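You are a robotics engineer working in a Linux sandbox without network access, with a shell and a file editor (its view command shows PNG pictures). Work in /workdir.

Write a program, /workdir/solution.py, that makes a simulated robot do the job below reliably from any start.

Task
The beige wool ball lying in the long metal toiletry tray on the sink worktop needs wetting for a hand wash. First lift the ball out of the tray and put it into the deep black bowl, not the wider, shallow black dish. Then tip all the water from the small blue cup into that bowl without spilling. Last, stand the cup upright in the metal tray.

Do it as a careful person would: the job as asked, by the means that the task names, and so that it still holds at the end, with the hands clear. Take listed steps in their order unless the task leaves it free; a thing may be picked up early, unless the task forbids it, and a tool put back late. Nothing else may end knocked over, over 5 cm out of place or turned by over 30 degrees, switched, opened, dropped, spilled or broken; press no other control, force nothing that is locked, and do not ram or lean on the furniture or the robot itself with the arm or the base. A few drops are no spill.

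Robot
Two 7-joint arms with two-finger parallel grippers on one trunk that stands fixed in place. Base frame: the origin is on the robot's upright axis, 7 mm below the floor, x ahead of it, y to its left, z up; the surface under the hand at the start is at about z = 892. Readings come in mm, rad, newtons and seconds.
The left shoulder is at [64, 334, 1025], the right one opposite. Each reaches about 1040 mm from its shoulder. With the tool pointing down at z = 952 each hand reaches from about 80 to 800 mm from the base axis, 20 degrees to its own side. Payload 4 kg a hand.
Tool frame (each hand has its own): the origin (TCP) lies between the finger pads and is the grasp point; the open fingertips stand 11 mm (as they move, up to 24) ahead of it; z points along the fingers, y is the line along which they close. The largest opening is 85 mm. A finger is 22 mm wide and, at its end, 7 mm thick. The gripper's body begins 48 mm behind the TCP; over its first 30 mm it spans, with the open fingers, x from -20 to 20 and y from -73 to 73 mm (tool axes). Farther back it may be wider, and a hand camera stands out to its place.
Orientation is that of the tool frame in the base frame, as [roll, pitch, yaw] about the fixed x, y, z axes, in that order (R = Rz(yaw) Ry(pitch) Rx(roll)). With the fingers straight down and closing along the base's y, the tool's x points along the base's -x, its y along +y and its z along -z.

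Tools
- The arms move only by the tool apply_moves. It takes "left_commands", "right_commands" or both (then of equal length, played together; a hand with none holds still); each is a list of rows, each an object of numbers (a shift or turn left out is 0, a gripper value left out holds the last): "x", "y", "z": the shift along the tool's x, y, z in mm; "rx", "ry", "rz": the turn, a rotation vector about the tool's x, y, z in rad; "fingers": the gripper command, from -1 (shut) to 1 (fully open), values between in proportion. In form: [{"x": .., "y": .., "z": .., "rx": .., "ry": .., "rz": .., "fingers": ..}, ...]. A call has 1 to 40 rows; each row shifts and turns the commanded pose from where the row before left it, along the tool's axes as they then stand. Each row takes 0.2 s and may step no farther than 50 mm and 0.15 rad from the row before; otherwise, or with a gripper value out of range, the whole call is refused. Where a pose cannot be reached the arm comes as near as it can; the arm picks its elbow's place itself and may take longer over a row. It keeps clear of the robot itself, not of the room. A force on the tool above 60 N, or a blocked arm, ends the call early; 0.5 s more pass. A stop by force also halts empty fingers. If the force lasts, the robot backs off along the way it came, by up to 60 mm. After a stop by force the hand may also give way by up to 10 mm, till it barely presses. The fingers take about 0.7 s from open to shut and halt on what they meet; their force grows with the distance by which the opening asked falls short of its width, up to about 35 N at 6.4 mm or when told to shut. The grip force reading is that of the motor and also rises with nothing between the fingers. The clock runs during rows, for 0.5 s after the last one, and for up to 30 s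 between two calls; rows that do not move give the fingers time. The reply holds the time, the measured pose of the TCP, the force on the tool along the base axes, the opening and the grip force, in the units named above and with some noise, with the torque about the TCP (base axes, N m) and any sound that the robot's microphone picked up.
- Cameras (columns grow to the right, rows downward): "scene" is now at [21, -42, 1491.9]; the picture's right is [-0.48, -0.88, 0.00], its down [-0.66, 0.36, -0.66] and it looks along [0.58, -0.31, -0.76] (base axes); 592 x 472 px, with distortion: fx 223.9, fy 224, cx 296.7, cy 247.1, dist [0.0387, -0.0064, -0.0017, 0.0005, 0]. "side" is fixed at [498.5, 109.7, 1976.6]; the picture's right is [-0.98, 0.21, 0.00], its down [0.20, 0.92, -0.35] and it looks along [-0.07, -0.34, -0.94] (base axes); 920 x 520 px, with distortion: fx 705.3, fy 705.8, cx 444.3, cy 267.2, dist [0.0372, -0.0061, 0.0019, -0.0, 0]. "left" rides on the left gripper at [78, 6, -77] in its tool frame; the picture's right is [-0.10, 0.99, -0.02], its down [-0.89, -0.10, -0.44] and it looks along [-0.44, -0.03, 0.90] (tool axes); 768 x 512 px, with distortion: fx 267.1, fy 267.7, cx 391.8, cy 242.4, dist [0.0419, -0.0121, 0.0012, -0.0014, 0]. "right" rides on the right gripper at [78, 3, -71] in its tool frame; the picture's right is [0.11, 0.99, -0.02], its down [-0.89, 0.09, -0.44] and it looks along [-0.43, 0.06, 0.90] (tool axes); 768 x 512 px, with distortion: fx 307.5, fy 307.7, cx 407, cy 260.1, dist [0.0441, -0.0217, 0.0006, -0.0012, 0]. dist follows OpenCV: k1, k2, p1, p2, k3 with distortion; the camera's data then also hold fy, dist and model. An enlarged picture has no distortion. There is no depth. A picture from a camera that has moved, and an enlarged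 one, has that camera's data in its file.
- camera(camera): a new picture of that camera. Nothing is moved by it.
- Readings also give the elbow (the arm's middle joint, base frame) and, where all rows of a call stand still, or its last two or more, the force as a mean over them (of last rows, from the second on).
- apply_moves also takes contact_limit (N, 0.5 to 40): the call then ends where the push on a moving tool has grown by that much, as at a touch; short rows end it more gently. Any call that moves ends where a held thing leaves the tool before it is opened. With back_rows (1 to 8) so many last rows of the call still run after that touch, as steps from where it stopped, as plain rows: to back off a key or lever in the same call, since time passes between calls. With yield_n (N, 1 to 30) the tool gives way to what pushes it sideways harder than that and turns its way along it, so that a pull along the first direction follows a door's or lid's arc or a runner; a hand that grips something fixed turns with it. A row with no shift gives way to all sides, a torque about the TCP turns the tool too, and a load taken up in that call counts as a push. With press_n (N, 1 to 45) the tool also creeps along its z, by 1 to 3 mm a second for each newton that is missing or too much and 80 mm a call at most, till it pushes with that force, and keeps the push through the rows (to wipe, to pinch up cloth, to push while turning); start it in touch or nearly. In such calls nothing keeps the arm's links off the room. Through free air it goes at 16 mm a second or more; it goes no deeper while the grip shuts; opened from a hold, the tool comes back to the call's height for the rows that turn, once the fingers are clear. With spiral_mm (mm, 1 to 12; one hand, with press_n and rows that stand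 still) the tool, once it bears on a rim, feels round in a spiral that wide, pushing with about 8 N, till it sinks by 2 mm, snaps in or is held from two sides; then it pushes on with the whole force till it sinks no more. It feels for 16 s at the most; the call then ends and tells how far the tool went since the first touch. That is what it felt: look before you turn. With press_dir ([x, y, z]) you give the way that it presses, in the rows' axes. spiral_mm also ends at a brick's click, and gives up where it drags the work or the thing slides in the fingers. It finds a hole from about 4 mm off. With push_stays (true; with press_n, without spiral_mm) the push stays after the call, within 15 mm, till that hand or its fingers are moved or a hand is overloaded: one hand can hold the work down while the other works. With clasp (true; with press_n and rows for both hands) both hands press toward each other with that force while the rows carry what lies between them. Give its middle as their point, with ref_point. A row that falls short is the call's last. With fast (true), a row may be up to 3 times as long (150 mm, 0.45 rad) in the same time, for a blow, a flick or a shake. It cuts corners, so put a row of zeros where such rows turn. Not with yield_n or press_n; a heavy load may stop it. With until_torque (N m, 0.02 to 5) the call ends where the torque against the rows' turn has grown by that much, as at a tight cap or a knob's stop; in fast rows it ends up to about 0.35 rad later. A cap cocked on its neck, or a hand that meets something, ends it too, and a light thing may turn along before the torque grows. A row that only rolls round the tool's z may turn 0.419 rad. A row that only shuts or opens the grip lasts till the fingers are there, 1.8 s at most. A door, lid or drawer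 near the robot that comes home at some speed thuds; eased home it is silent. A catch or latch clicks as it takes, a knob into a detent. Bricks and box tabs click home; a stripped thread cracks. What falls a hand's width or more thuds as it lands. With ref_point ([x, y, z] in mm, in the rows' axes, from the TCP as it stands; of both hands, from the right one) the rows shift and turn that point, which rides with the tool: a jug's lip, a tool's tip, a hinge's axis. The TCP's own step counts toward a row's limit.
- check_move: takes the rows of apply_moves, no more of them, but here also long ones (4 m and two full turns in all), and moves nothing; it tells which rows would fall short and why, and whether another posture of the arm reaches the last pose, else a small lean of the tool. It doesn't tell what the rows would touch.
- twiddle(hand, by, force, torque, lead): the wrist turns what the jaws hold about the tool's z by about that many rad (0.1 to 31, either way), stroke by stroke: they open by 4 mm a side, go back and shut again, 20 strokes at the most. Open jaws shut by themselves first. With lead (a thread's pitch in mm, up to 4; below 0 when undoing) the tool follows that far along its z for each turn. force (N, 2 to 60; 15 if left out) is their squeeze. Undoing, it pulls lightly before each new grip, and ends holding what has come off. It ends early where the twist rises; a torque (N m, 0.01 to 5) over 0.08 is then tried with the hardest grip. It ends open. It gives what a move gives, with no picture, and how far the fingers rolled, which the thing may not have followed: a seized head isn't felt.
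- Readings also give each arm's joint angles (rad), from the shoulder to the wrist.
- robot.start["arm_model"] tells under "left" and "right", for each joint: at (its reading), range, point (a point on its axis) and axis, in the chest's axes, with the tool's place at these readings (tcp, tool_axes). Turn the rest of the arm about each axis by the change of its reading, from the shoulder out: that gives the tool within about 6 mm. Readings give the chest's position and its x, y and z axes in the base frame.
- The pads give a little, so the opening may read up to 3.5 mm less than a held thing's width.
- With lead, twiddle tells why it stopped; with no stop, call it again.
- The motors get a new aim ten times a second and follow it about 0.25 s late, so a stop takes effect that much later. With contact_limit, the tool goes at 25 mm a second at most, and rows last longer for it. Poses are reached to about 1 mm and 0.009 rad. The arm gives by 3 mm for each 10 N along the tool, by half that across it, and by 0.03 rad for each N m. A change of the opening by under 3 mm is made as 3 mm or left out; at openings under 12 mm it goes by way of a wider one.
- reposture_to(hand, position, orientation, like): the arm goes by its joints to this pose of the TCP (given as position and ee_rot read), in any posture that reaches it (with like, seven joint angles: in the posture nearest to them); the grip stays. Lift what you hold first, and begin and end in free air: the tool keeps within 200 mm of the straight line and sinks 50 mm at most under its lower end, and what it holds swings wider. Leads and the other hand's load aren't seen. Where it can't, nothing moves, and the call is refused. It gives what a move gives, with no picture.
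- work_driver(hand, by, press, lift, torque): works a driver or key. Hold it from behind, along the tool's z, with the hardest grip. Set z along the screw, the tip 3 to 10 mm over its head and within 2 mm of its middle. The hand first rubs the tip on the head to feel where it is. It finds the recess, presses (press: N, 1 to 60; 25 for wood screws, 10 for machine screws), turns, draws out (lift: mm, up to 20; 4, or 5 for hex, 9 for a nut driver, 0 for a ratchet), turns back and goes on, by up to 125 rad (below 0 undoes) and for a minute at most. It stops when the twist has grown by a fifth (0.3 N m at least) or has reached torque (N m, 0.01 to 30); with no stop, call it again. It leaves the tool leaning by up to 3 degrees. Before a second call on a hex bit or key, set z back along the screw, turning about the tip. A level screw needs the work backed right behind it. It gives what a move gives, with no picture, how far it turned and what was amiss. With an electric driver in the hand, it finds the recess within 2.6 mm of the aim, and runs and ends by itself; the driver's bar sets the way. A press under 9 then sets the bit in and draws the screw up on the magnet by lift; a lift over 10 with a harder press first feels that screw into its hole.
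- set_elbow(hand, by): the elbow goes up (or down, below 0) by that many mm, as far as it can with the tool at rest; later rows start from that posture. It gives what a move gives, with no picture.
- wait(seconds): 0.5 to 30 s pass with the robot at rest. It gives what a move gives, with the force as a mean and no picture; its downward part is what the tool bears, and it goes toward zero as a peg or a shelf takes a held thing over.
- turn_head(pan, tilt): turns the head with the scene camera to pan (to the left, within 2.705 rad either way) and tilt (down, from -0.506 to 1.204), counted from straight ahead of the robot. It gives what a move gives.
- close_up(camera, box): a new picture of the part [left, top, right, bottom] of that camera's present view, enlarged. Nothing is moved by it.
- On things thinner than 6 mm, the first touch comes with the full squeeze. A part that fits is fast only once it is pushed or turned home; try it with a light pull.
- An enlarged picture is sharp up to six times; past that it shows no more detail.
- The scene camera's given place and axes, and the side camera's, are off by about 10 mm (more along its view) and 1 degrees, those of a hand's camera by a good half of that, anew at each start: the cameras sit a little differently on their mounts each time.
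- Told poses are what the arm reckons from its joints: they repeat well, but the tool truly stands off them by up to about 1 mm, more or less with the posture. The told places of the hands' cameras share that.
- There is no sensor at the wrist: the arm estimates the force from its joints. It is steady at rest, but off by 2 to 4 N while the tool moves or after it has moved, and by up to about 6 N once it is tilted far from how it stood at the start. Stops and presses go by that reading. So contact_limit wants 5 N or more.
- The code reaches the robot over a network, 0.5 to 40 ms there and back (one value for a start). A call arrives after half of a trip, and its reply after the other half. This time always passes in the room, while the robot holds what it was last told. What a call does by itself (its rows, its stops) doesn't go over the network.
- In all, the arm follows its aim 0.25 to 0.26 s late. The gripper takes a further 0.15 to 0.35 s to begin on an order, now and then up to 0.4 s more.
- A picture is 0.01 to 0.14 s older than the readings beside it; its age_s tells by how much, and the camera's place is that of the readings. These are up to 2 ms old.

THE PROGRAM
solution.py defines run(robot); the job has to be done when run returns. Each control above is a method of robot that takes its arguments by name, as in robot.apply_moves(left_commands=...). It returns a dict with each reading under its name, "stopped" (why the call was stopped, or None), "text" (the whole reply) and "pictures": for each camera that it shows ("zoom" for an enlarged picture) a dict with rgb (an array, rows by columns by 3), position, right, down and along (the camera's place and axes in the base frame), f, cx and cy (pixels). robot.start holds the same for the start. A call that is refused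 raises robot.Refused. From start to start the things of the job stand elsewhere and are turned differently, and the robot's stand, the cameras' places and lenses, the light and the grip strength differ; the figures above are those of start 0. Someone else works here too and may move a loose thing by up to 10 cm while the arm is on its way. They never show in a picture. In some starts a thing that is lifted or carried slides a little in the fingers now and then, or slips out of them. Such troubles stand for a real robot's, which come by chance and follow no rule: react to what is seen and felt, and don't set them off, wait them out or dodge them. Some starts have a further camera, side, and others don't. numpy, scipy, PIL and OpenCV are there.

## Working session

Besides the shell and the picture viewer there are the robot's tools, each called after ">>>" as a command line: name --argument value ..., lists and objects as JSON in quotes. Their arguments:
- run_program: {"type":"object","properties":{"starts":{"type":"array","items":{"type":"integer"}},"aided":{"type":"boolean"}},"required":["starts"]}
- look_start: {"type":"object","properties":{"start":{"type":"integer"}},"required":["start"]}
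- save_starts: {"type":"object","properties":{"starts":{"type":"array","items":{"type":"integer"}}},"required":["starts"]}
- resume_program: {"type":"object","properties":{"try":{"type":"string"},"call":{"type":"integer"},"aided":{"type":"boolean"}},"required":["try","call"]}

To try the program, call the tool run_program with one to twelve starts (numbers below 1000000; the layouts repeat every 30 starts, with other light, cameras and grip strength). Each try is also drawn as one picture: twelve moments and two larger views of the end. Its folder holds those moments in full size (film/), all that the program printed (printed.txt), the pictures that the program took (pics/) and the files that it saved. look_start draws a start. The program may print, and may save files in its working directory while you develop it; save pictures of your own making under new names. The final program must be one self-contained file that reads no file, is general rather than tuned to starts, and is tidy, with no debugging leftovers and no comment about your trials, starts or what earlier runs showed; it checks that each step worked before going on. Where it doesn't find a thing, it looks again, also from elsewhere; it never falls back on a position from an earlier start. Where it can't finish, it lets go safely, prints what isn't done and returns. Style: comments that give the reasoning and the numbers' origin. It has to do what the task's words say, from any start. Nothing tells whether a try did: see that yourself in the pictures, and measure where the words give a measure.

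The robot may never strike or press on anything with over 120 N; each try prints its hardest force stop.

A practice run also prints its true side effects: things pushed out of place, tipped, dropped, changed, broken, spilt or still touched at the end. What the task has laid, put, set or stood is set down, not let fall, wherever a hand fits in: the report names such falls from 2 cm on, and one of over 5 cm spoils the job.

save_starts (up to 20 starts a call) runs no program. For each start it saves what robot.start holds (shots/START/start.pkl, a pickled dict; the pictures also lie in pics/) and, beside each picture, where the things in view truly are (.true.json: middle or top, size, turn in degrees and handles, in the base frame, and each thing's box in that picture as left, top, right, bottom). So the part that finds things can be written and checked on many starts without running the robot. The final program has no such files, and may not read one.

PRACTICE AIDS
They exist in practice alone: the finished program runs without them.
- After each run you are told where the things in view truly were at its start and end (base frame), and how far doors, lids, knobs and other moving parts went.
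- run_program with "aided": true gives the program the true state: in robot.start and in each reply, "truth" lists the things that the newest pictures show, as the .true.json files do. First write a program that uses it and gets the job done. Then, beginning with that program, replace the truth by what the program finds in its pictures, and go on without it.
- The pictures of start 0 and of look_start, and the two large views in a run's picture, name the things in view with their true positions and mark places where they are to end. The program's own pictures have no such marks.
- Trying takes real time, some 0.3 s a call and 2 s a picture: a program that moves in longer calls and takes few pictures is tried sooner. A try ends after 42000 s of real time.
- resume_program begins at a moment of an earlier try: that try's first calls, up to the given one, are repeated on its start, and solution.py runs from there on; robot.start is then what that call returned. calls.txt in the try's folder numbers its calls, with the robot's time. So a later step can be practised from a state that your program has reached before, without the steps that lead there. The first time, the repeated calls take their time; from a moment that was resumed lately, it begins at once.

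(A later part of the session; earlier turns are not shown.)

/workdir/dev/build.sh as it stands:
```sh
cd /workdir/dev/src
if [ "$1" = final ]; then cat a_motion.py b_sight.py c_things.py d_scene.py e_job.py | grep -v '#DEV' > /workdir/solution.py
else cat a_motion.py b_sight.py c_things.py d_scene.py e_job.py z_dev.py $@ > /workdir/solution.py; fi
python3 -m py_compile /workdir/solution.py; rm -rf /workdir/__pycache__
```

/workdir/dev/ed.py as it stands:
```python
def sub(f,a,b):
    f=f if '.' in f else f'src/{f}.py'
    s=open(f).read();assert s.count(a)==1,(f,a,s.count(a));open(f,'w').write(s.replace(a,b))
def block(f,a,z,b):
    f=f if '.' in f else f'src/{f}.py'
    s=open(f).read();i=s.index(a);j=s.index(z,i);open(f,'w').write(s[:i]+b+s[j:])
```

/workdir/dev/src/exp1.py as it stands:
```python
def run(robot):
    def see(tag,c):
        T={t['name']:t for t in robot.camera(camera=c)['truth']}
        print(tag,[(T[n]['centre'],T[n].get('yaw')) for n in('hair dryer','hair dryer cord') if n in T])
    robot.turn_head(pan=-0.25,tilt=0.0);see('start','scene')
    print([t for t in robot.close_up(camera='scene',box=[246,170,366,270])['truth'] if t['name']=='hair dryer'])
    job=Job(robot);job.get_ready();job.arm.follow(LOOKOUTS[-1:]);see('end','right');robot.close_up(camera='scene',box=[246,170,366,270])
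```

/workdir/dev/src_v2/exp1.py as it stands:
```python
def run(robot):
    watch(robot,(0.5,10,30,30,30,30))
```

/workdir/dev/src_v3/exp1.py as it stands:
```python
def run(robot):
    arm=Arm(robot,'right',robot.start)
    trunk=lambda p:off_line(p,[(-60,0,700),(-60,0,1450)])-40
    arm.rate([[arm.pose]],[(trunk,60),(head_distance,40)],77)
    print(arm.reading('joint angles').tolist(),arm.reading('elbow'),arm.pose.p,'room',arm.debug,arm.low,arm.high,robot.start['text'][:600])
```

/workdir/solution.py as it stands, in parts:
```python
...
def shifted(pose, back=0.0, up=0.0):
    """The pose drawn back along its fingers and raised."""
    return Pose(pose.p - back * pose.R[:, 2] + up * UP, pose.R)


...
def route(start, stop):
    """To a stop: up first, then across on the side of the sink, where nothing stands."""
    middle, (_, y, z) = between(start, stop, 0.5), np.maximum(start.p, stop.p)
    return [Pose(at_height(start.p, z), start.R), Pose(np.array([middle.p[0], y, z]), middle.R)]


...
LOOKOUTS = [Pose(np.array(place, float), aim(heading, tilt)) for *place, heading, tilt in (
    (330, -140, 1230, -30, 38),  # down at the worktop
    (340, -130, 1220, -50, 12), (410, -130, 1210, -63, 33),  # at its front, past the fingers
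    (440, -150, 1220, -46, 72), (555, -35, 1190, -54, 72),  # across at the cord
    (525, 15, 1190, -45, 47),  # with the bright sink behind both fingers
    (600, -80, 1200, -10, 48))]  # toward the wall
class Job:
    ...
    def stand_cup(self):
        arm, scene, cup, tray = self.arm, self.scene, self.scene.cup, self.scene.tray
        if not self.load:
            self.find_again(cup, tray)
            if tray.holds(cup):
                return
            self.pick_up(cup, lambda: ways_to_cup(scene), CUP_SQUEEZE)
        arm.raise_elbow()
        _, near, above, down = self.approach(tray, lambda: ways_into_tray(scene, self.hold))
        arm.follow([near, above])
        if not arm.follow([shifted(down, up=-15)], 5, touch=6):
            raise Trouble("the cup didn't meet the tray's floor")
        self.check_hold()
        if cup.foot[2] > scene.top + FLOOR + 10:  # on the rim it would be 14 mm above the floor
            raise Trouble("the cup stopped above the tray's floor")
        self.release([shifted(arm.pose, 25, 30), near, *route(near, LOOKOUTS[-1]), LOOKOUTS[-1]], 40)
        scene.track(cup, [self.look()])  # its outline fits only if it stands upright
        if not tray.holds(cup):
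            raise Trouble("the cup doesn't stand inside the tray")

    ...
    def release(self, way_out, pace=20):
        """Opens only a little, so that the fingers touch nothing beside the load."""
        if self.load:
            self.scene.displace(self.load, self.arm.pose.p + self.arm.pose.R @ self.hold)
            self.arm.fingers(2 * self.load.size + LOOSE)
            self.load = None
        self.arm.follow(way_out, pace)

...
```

>>> run_program --starts '[158,398,428,129,63]' --aided true

```text
start 158: the program crashed; ended at 4 s after 5 calls; force stops 0; side effects: hair dryer cord is still touched; picture: runs/053_start158/film.png
truly, at the start (base frame, mm): wool dryer ball middle [873.0, -67.0, 1013.0], turned 66.0 degrees; black bowl middle [563.0, -138.0, 1018.0], turned -174.0 degrees; detergent cup middle [347.0, -124.0, 989.0], turned 165.0 degrees; silver tray middle [896.0, -143.0, 982.0], turned -173.0 degrees; hair dryer cord middle [409.0, -282.0, 999.0]; hair dryer stand middle [749.0, -241.0, 1273.0], turned -174.0 degrees; hair drawer middle [491.0, -201.0, 835.0], slid to 0.0 (shut 0.0, open 393.0); hair oil bottle middle [891.0, -175.0, 1054.0], turned -103.0 degrees; hand cream tube middle [914.0, -236.0, 1079.0], turned -118.0 degrees; faucet spout middle [806.0, 329.0, 1080.0], turned to 0.0 degrees (shut -40.0, open 40.0)
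truly, at the end (base frame, mm): wool dryer ball middle [873.0, -67.0, 1013.0], turned 66.0 degrees; black bowl middle [563.0, -138.0, 1018.0], turned -174.0 degrees; detergent cup middle [347.0, -124.0, 989.0], turned 165.0 degrees; silver tray middle [896.0, -143.0, 982.0], turned -173.0 degrees; hair dryer cord middle [409.0, -281.0, 999.0]; hair dryer stand middle [749.0, -241.0, 1273.0], turned -174.0 degrees; hair oil bottle middle [891.0, -175.0, 1054.0], turned -103.0 degrees; hand cream tube middle [914.0, -236.0, 1079.0], turned -118.0 degrees
truly, parts that move: hair drawer slides from 0 (shut) to 393 (open) mm: 0 at the start, 0 to 0 on the way, 0 at the end; faucet spout turns from -40 (shut) to 40 (open) degrees: 0 at the start, 0 to 0 on the way, 0 at the end
start [([409.0, -281.0, 999.0], None)]
[]
Traceback (most recent call last):
  File "solution.py", line 1159, in run
    job=Job(robot);job.get_ready();job.arm.follow(LOOKOUTS[-1:]);see('end','right');robot.close_up(camera='scene',box=[246,170,366,270])
                   ~~~~~~~~~~~~~^^
  File "solution.py", line 897, in get_ready
    away = -35 if cord_on_left(self.look()) else 35
                               ~~~~~~~~~^^
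  File "solution.py", line 1132, in look
    v=_look(self,past_hand);arm=self.arm;p=dict(self.robot.last['pictures']['right']);p['rgb']=cv2.imencode('.png',p['rgb'])[1]
                                                ~~~~~~~~~~~~~~~^^^^^^^^^^^^
TypeError: 'function' object is not subscriptable

start 398: the program crashed; ended at 5 s after 5 calls; force stops 0; side effects: hair dryer cord is still touched; picture: runs/053_start398/film.png
truly, at the start (base frame, mm): wool dryer ball middle [873.0, -67.0, 1013.0], turned 66.0 degrees; black bowl middle [563.0, -138.0, 1018.0], turned -174.0 degrees; detergent cup middle [347.0, -124.0, 989.0], turned 165.0 degrees; silver tray middle [896.0, -143.0, 982.0], turned -173.0 degrees; hair dryer cord middle [409.0, -282.0, 999.0]; hair dryer stand middle [749.0, -241.0, 1273.0], turned -174.0 degrees; hair drawer middle [491.0, -201.0, 835.0], slid to 0.0 (shut 0.0, open 393.0); washing machine power button middle [745.0, -619.0, 1125.0], slid to -0.0 (shut 0.0, open 4.0); hair oil bottle middle [891.0, -175.0, 1054.0], turned -103.0 degrees; hand cream tube middle [914.0, -236.0, 1079.0], turned -118.0 degrees; faucet spout middle [806.0, 329.0, 1080.0], turned to 0.0 degrees (shut -40.0, open 40.0)
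truly, at the end (base frame, mm): wool dryer ball middle [873.0, -67.0, 1013.0], turned 66.0 degrees; black bowl middle [563.0, -138.0, 1018.0], turned -174.0 degrees; detergent cup middle [347.0, -124.0, 989.0], turned 165.0 degrees; silver tray middle [896.0, -143.0, 982.0], turned -173.0 degrees; hair dryer cord middle [409.0, -281.0, 999.0]; hair dryer stand middle [749.0, -241.0, 1273.0], turned -174.0 degrees; hair drawer middle [491.0, -201.0, 835.0], slid to 0.0 (shut 0.0, open 393.0); washing machine power button middle [745.0, -619.0, 1125.0], slid to -0.0 (shut 0.0, open 4.0); hair oil bottle middle [891.0, -175.0, 1054.0], turned -103.0 degrees; hand cream tube middle [914.0, -236.0, 1079.0], turned -118.0 degrees
truly, parts that move: hair drawer slides from 0 (shut) to 393 (open) mm: 0 at the start, 0 to 0 on the way, 0 at the end; washing machine power button slides from 0 (shut) to 4 (open) mm: -0 at the start, -0 to -0 on the way, -0 at the end; faucet spout turns from -40 (shut) to 40 (open) degrees: 0 at the start, 0 to 0 on the way, 0 at the end
start [([409.0, -281.0, 999.0], None)]
[]
Traceback (most recent call last):
  File "solution.py", line 1159, in run
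    job=Job(robot);job.get_ready();job.arm.follow(LOOKOUTS[-1:]);see('end','right');robot.close_up(camera='scene',box=[246,170,366,270])
                   ~~~~~~~~~~~~~^^
  File "solution.py", line 897, in get_ready
    away = -35 if cord_on_left(self.look()) else 35
                               ~~~~~~~~~^^
  File "solution.py", line 1132, in look
    v=_look(self,past_hand);arm=self.arm;p=dict(self.robot.last['pictures']['right']);p['rgb']=cv2.imencode('.png',p['rgb'])[1]
                                                ~~~~~~~~~~~~~~~^^^^^^^^^^^^
TypeError: 'function' object is not subscriptable

start 428: the program crashed; ended at 5 s after 5 calls; force stops 0; side effects: hair dryer cord is still touched; picture: runs/053_start428/film.png
truly, at the start (base frame, mm): wool dryer ball middle [873.0, -67.0, 1013.0], turned 66.0 degrees; black bowl middle [563.0, -138.0, 1018.0], turned -174.0 degrees; detergent cup middle [347.0, -124.0, 989.0], turned 165.0 degrees; silver tray middle [896.0, -143.0, 982.0], turned -173.0 degrees; hair dryer cord middle [409.0, -282.0, 999.0]; hair dryer stand middle [749.0, -241.0, 1273.0], turned -174.0 degrees; hair drawer middle [491.0, -201.0, 835.0], slid to 0.0 (shut 0.0, open 393.0); hair oil bottle middle [891.0, -175.0, 1054.0], turned -103.0 degrees; hand cream tube middle [914.0, -236.0, 1079.0], turned -118.0 degrees; faucet spout middle [806.0, 329.0, 1080.0], turned to 0.0 degrees (shut -40.0, open 40.0)
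truly, at the end (base frame, mm): wool dryer ball middle [873.0, -67.0, 1013.0], turned 66.0 degrees; black bowl middle [563.0, -138.0, 1018.0], turned -174.0 degrees; detergent cup middle [347.0, -124.0, 989.0], turned 165.0 degrees; silver tray middle [896.0, -143.0, 982.0], turned -173.0 degrees; hair dryer cord middle [409.0, -281.0, 999.0]; hair dryer stand middle [749.0, -241.0, 1273.0], turned -174.0 degrees; hair oil bottle middle [891.0, -175.0, 1054.0], turned -103.0 degrees; hand cream tube middle [914.0, -236.0, 1079.0], turned -118.0 degrees
truly, parts that move: hair drawer slides from 0 (shut) to 393 (open) mm: 0 at the start, 0 to 0 on the way, 0 at the end; faucet spout turns from -40 (shut) to 40 (open) degrees: 0 at the start, 0 to 0 on the way, 0 at the end
start [([409.0, -281.0, 999.0], None)]
[]
Traceback (most recent call last):
  File "solution.py", line 1159, in run
    job=Job(robot);job.get_ready();job.arm.follow(LOOKOUTS[-1:]);see('end','right');robot.close_up(camera='scene',box=[246,170,366,270])
                   ~~~~~~~~~~~~~^^
  File "solution.py", line 897, in get_ready
    away = -35 if cord_on_left(self.look()) else 35
                               ~~~~~~~~~^^
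  File "solution.py", line 1132, in look
    v=_look(self,past_hand);arm=self.arm;p=dict(self.robot.last['pictures']['right']);p['rgb']=cv2.imencode('.png',p['rgb'])[1]
                                                ~~~~~~~~~~~~~~~^^^^^^^^^^^^
TypeError: 'function' object is not subscriptable

start 129: the program crashed; ended at 4 s after 5 calls; force stops 0; side effects: none; picture: runs/053_start129/film.png
truly, at the start (base frame, mm): wool dryer ball middle [885.0, -240.0, 1033.0], turned -24.0 degrees; black bowl middle [555.0, -244.0, 1038.0], turned 173.0 degrees; detergent cup middle [378.0, -170.0, 1009.0], turned 104.0 degrees; silver tray middle [887.0, -321.0, 1002.0], turned 173.0 degrees; hair dryer cord middle [356.0, -352.0, 1019.0]; hair dryer stand middle [717.0, -390.0, 1300.0], turned 173.0 degrees; hair drawer middle [469.0, -290.0, 850.0], slid to 0.0 (shut 0.0, open 404.0); hair oil bottle middle [875.0, -352.0, 1074.0], turned -117.0 degrees; hand cream tube middle [882.0, -418.0, 1096.0], turned -132.0 degrees
truly, at the end (base frame, mm): wool dryer ball middle [885.0, -240.0, 1033.0], turned -24.0 degrees; black bowl middle [555.0, -244.0, 1038.0], turned 173.0 degrees; detergent cup middle [378.0, -170.0, 1009.0], turned 104.0 degrees; silver tray middle [887.0, -321.0, 1002.0], turned 173.0 degrees; hair dryer cord middle [356.0, -352.0, 1019.0]; hair dryer stand middle [717.0, -390.0, 1300.0], turned 173.0 degrees; hair oil bottle middle [875.0, -352.0, 1074.0], turned -117.0 degrees; hand cream tube middle [882.0, -418.0, 1096.0], turned -132.0 degrees
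truly, parts that move: hair drawer slides from 0 (shut) to 404 (open) mm: 0 at the start, 0 to 0 on the way, 0 at the end
start [([356.0, -352.0, 1019.0], None)]
[]
Traceback (most recent call last):
  File "solution.py", line 1159, in run
    job=Job(robot);job.get_ready();job.arm.follow(LOOKOUTS[-1:]);see('end','right');robot.close_up(camera='scene',box=[246,170,366,270])
                   ~~~~~~~~~~~~~^^
  File "solution.py", line 897, in get_ready
    away = -35 if cord_on_left(self.look()) else 35
                               ~~~~~~~~~^^
  File "solution.py", line 1132, in look
    v=_look(self,past_hand);arm=self.arm;p=dict(self.robot.last['pictures']['right']);p['rgb']=cv2.imencode('.png',p['rgb'])[1]
                                                ~~~~~~~~~~~~~~~^^^^^^^^^^^^
TypeError: 'function' object is not subscriptable

start 63: the program crashed; ended at 4 s after 5 calls; force stops 0; side effects: hair dryer cord is still touched; picture: runs/053_start63/film.png
truly, at the start (base frame, mm): wool dryer ball middle [899.0, -170.0, 988.0], turned 29.0 degrees; black bowl middle [539.0, -401.0, 993.0], turned 171.0 degrees; detergent cup middle [553.0, -196.0, 965.0], turned -2.0 degrees; silver tray middle [901.0, -246.0, 958.0], turned -175.0 degrees; hair dryer cord middle [410.0, -387.0, 975.0]; hair dryer stand middle [757.0, -343.0, 1242.0], turned -175.0 degrees; hair drawer middle [506.0, -298.0, 814.0], slid to 0.0 (shut 0.0, open 384.0); hair oil bottle middle [896.0, -277.0, 1027.0], turned -105.0 degrees; hand cream tube middle [916.0, -337.0, 1055.0], turned -120.0 degrees
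truly, at the end (base frame, mm): wool dryer ball middle [899.0, -170.0, 988.0], turned 29.0 degrees; black bowl middle [539.0, -401.0, 993.0], turned 171.0 degrees; detergent cup middle [553.0, -196.0, 965.0], turned -2.0 degrees; silver tray middle [901.0, -246.0, 958.0], turned -175.0 degrees; hair dryer cord middle [411.0, -387.0, 975.0]; hair dryer stand middle [757.0, -343.0, 1242.0], turned -175.0 degrees; hair oil bottle middle [896.0, -277.0, 1027.0], turned -105.0 degrees; hand cream tube middle [916.0, -337.0, 1055.0], turned -120.0 degrees
truly, parts that move: hair drawer slides from 0 (shut) to 384 (open) mm: 0 at the start, 0 to 0 on the way, 0 at the end
start [([411.0, -387.0, 975.0], None)]
[]
Traceback (most recent call last):
  File "solution.py", line 1159, in run
    job=Job(robot);job.get_ready();job.arm.follow(LOOKOUTS[-1:]);see('end','right');robot.close_up(camera='scene',box=[246,170,366,270])
                   ~~~~~~~~~~~~~^^
  File "solution.py", line 897, in get_ready
    away = -35 if cord_on_left(self.look()) else 35
                               ~~~~~~~~~^^
  File "solution.py", line 1132, in look
    v=_look(self,past_hand);arm=self.arm;p=dict(self.robot.last['pictures']['right']);p['rgb']=cv2.imencode('.png',p['rgb'])[1]
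                                                ~~~~~~~~~~~~~~~^^^^^^^^^^^^
TypeError: 'function' object is not subscriptable
```

```bash
cd /workdir/dev; sed -i 's/    job=Job(robot);/    Job.look=_look;job=Job(robot);/' src/exp1.py; bash build.sh exp1.py
```

```text
(no output)
```

>>> run_program --starts '[158,398,428,63]' --aided true

```text
start 158: the program ran to its end; ended at 20 s after 13 calls; force stops 0; side effects: none; picture: runs/054_start158/film.png
truly, at the start (base frame, mm): wool dryer ball middle [873.0, -67.0, 1013.0], turned 66.0 degrees; black bowl middle [563.0, -138.0, 1018.0], turned -174.0 degrees; detergent cup middle [347.0, -124.0, 989.0], turned 165.0 degrees; silver tray middle [896.0, -143.0, 982.0], turned -173.0 degrees; hair dryer cord middle [409.0, -282.0, 999.0]; hair dryer stand middle [749.0, -241.0, 1273.0], turned -174.0 degrees; hair drawer middle [491.0, -201.0, 835.0], slid to 0.0 (shut 0.0, open 393.0); hair oil bottle middle [891.0, -175.0, 1054.0], turned -103.0 degrees; hand cream tube middle [914.0, -236.0, 1079.0], turned -118.0 degrees; faucet spout middle [806.0, 329.0, 1080.0], turned to 0.0 degrees (shut -40.0, open 40.0)
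truly, at the end (base frame, mm): wool dryer ball middle [873.0, -67.0, 1013.0], turned 66.0 degrees; black bowl middle [563.0, -138.0, 1018.0], turned -174.0 degrees; detergent cup middle [347.0, -124.0, 989.0], turned 165.0 degrees; silver tray middle [896.0, -143.0, 982.0], turned -173.0 degrees; hair dryer stand middle [749.0, -241.0, 1273.0], turned -174.0 degrees; hair oil bottle middle [891.0, -175.0, 1054.0], turned -103.0 degrees; hair dryer cord middle [396.0, -289.0, 998.0]; hand cream tube middle [914.0, -236.0, 1079.0], turned -118.0 degrees; hair dryer switch middle [721.0, -243.0, 1597.0], slid to 0.0 (shut 0.0, open 25.0); hair dryer middle [760.0, -228.0, 1592.0], turned 168.0 degrees
truly, parts that move: hair drawer slides from 0 (shut) to 393 (open) mm: 0 at the start, 0 to 0 on the way, 0 at the end; faucet spout turns from -40 (shut) to 40 (open) degrees: 0 at the start, 0 to 0 on the way, 0 at the end; hair dryer switch slides from 0 (shut) to 25 (open) mm: 0 at the start, 0 to 0 on the way, 0 at the end
start [([409.0, -281.0, 999.0], None)]
[]
end [([760.0, -228.0, 1592.0], 168.0), ([396.0, -289.0, 998.0], None)]

start 398: the program ran to its end; ended at 21 s after 13 calls; force stops 0; side effects: none; picture: runs/054_start398/film.png
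truly, at the start (base frame, mm): wool dryer ball middle [873.0, -67.0, 1013.0], turned 66.0 degrees; black bowl middle [563.0, -138.0, 1018.0], turned -174.0 degrees; detergent cup middle [347.0, -124.0, 989.0], turned 165.0 degrees; silver tray middle [896.0, -143.0, 982.0], turned -173.0 degrees; hair dryer cord middle [409.0, -282.0, 999.0]; hair dryer stand middle [749.0, -241.0, 1273.0], turned -174.0 degrees; hair drawer middle [491.0, -201.0, 835.0], slid to 0.0 (shut 0.0, open 393.0); washing machine power button middle [745.0, -619.0, 1125.0], slid to -0.0 (shut 0.0, open 4.0); hair oil bottle middle [891.0, -175.0, 1054.0], turned -103.0 degrees; hand cream tube middle [914.0, -236.0, 1079.0], turned -118.0 degrees; faucet spout middle [806.0, 329.0, 1080.0], turned to 0.0 degrees (shut -40.0, open 40.0)
truly, at the end (base frame, mm): wool dryer ball middle [873.0, -67.0, 1013.0], turned 66.0 degrees; black bowl middle [563.0, -138.0, 1018.0], turned -174.0 degrees; detergent cup middle [347.0, -124.0, 989.0], turned 165.0 degrees; silver tray middle [896.0, -143.0, 982.0], turned -173.0 degrees; hair dryer stand middle [749.0, -241.0, 1273.0], turned -174.0 degrees; hair oil bottle middle [891.0, -175.0, 1054.0], turned -103.0 degrees; hair dryer cord middle [396.0, -289.0, 998.0]; hand cream tube middle [914.0, -236.0, 1079.0], turned -118.0 degrees; hair drawer middle [491.0, -201.0, 835.0], slid to 0.0 (shut 0.0, open 393.0); hair dryer switch middle [721.0, -243.0, 1597.0], slid to 0.0 (shut 0.0, open 25.0)
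truly, parts that move: hair drawer slides from 0 (shut) to 393 (open) mm: 0 at the start, 0 to 0 on the way, 0 at the end; washing machine power button slides from 0 (shut) to 4 (open) mm: -0 at the start, -0 to -0 on the way, -0 at the end; faucet spout turns from -40 (shut) to 40 (open) degrees: 0 at the start, 0 to 0 on the way, 0 at the end; hair dryer switch slides from 0 (shut) to 25 (open) mm: 0 at the start, 0 to 0 on the way, 0 at the end
start [([409.0, -281.0, 999.0], None)]
[]
end [([396.0, -289.0, 998.0], None)]

start 428: the program ran to its end; ended at 21 s after 13 calls; force stops 0; side effects: none; picture: runs/054_start428/film.png
truly, at the start (base frame, mm): wool dryer ball middle [873.0, -67.0, 1013.0], turned 66.0 degrees; black bowl middle [563.0, -138.0, 1018.0], turned -174.0 degrees; detergent cup middle [347.0, -124.0, 989.0], turned 165.0 degrees; silver tray middle [896.0, -143.0, 982.0], turned -173.0 degrees; hair dryer cord middle [409.0, -282.0, 999.0]; hair dryer stand middle [749.0, -241.0, 1273.0], turned -174.0 degrees; hair drawer middle [491.0, -201.0, 835.0], slid to 0.0 (shut 0.0, open 393.0); hair oil bottle middle [891.0, -175.0, 1054.0], turned -103.0 degrees; hand cream tube middle [914.0, -236.0, 1079.0], turned -118.0 degrees; faucet spout middle [806.0, 329.0, 1080.0], turned to 0.0 degrees (shut -40.0, open 40.0)
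truly, at the end (base frame, mm): wool dryer ball middle [873.0, -67.0, 1013.0], turned 66.0 degrees; black bowl middle [563.0, -138.0, 1018.0], turned -174.0 degrees; detergent cup middle [347.0, -124.0, 989.0], turned 165.0 degrees; silver tray middle [896.0, -143.0, 982.0], turned -173.0 degrees; hair dryer stand middle [749.0, -241.0, 1273.0], turned -174.0 degrees; hair oil bottle middle [891.0, -175.0, 1054.0], turned -103.0 degrees; hair dryer cord middle [397.0, -289.0, 998.0]; hand cream tube middle [914.0, -236.0, 1079.0], turned -118.0 degrees; hair dryer switch middle [721.0, -243.0, 1597.0], slid to 0.0 (shut 0.0, open 25.0)
truly, parts that move: hair drawer slides from 0 (shut) to 393 (open) mm: 0 at the start, 0 to 0 on the way, 0 at the end; faucet spout turns from -40 (shut) to 40 (open) degrees: 0 at the start, 0 to 0 on the way, 0 at the end; hair dryer switch slides from 0 (shut) to 25 (open) mm: 0 at the start, 0 to 0 on the way, 0 at the end
start [([409.0, -281.0, 999.0], None)]
[]
end [([397.0, -289.0, 998.0], None)]

start 63: the program ran to its end; ended at 19 s after 13 calls; force stops 0; side effects: none; picture: runs/054_start63/film.png
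truly, at the start (base frame, mm): wool dryer ball middle [899.0, -170.0, 988.0], turned 29.0 degrees; black bowl middle [539.0, -401.0, 993.0], turned 171.0 degrees; detergent cup middle [553.0, -196.0, 965.0], turned -2.0 degrees; silver tray middle [901.0, -246.0, 958.0], turned -175.0 degrees; hair dryer cord middle [410.0, -387.0, 975.0]; hair dryer stand middle [757.0, -343.0, 1242.0], turned -175.0 degrees; hair drawer middle [506.0, -298.0, 814.0], slid to 0.0 (shut 0.0, open 384.0); hair oil bottle middle [896.0, -277.0, 1027.0], turned -105.0 degrees; hand cream tube middle [916.0, -337.0, 1055.0], turned -120.0 degrees
truly, at the end (base frame, mm): wool dryer ball middle [899.0, -170.0, 988.0], turned 29.0 degrees; black bowl middle [539.0, -401.0, 993.0], turned 171.0 degrees; detergent cup middle [553.0, -196.0, 965.0], turned -2.0 degrees; silver tray middle [901.0, -246.0, 958.0], turned -175.0 degrees; hair dryer stand middle [757.0, -343.0, 1242.0], turned -175.0 degrees; faucet spout middle [826.0, 212.0, 1054.0], turned to 0.0 degrees (shut -40.0, open 40.0); hair oil bottle middle [896.0, -277.0, 1027.0], turned -105.0 degrees; hair dryer cord middle [413.0, -382.0, 974.0]; cold tap middle [892.0, 160.0, 992.0], turned to 0.0 degrees (shut 0.0, open 120.0); hand cream tube middle [916.0, -337.0, 1055.0], turned -120.0 degrees
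truly, parts that move: hair drawer slides from 0 (shut) to 384 (open) mm: 0 at the start, 0 to 0 on the way, 0 at the end; hair dryer switch slides from 0 (shut) to 25 (open) mm: 0 at the start, 0 to 0 on the way, 0 at the end; faucet spout turns from -40 (shut) to 40 (open) degrees: 0 at the start, 0 to 0 on the way, 0 at the end; cold tap turns from 0 (shut) to 120 (open) degrees: 0 at the start, 0 to 0 on the way, 0 at the end
start [([411.0, -387.0, 975.0], None)]
[]
end [([413.0, -382.0, 974.0], None)]
```

```bash
cd /workdir/dev; cat > e1.py <<'E'
from ed import *
sub('e_job','''        self.release([shifted(arm.pose, 25, 30), near, *route(near, LOOKOUTS[-1]), LOOKOUTS[-1]], 40)
''','''        rest = LOOKOUTS[-1]
        self.release([shifted(arm.pose, 25, 30), near, *route(near, rest), rest], 40)
''')
E
python3 e1.py; bash build.sh final; awk 'length>100' ../solution.py; grep -n -i 'dev\|debug\|truth\|INFO' ../solution.py; wc ../solution.py; python3 -m pyflakes ../solution.py 2>&1 | head; rm -rf src_v4; cp -r src src_v4; bash build.sh; df -h /workdir | tail -1
```

```text
 1103  6964 53080 ../solution.py
python3.13: No module named pyflakes
/dev/vda        252G  7.1G   75G   9% /
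```

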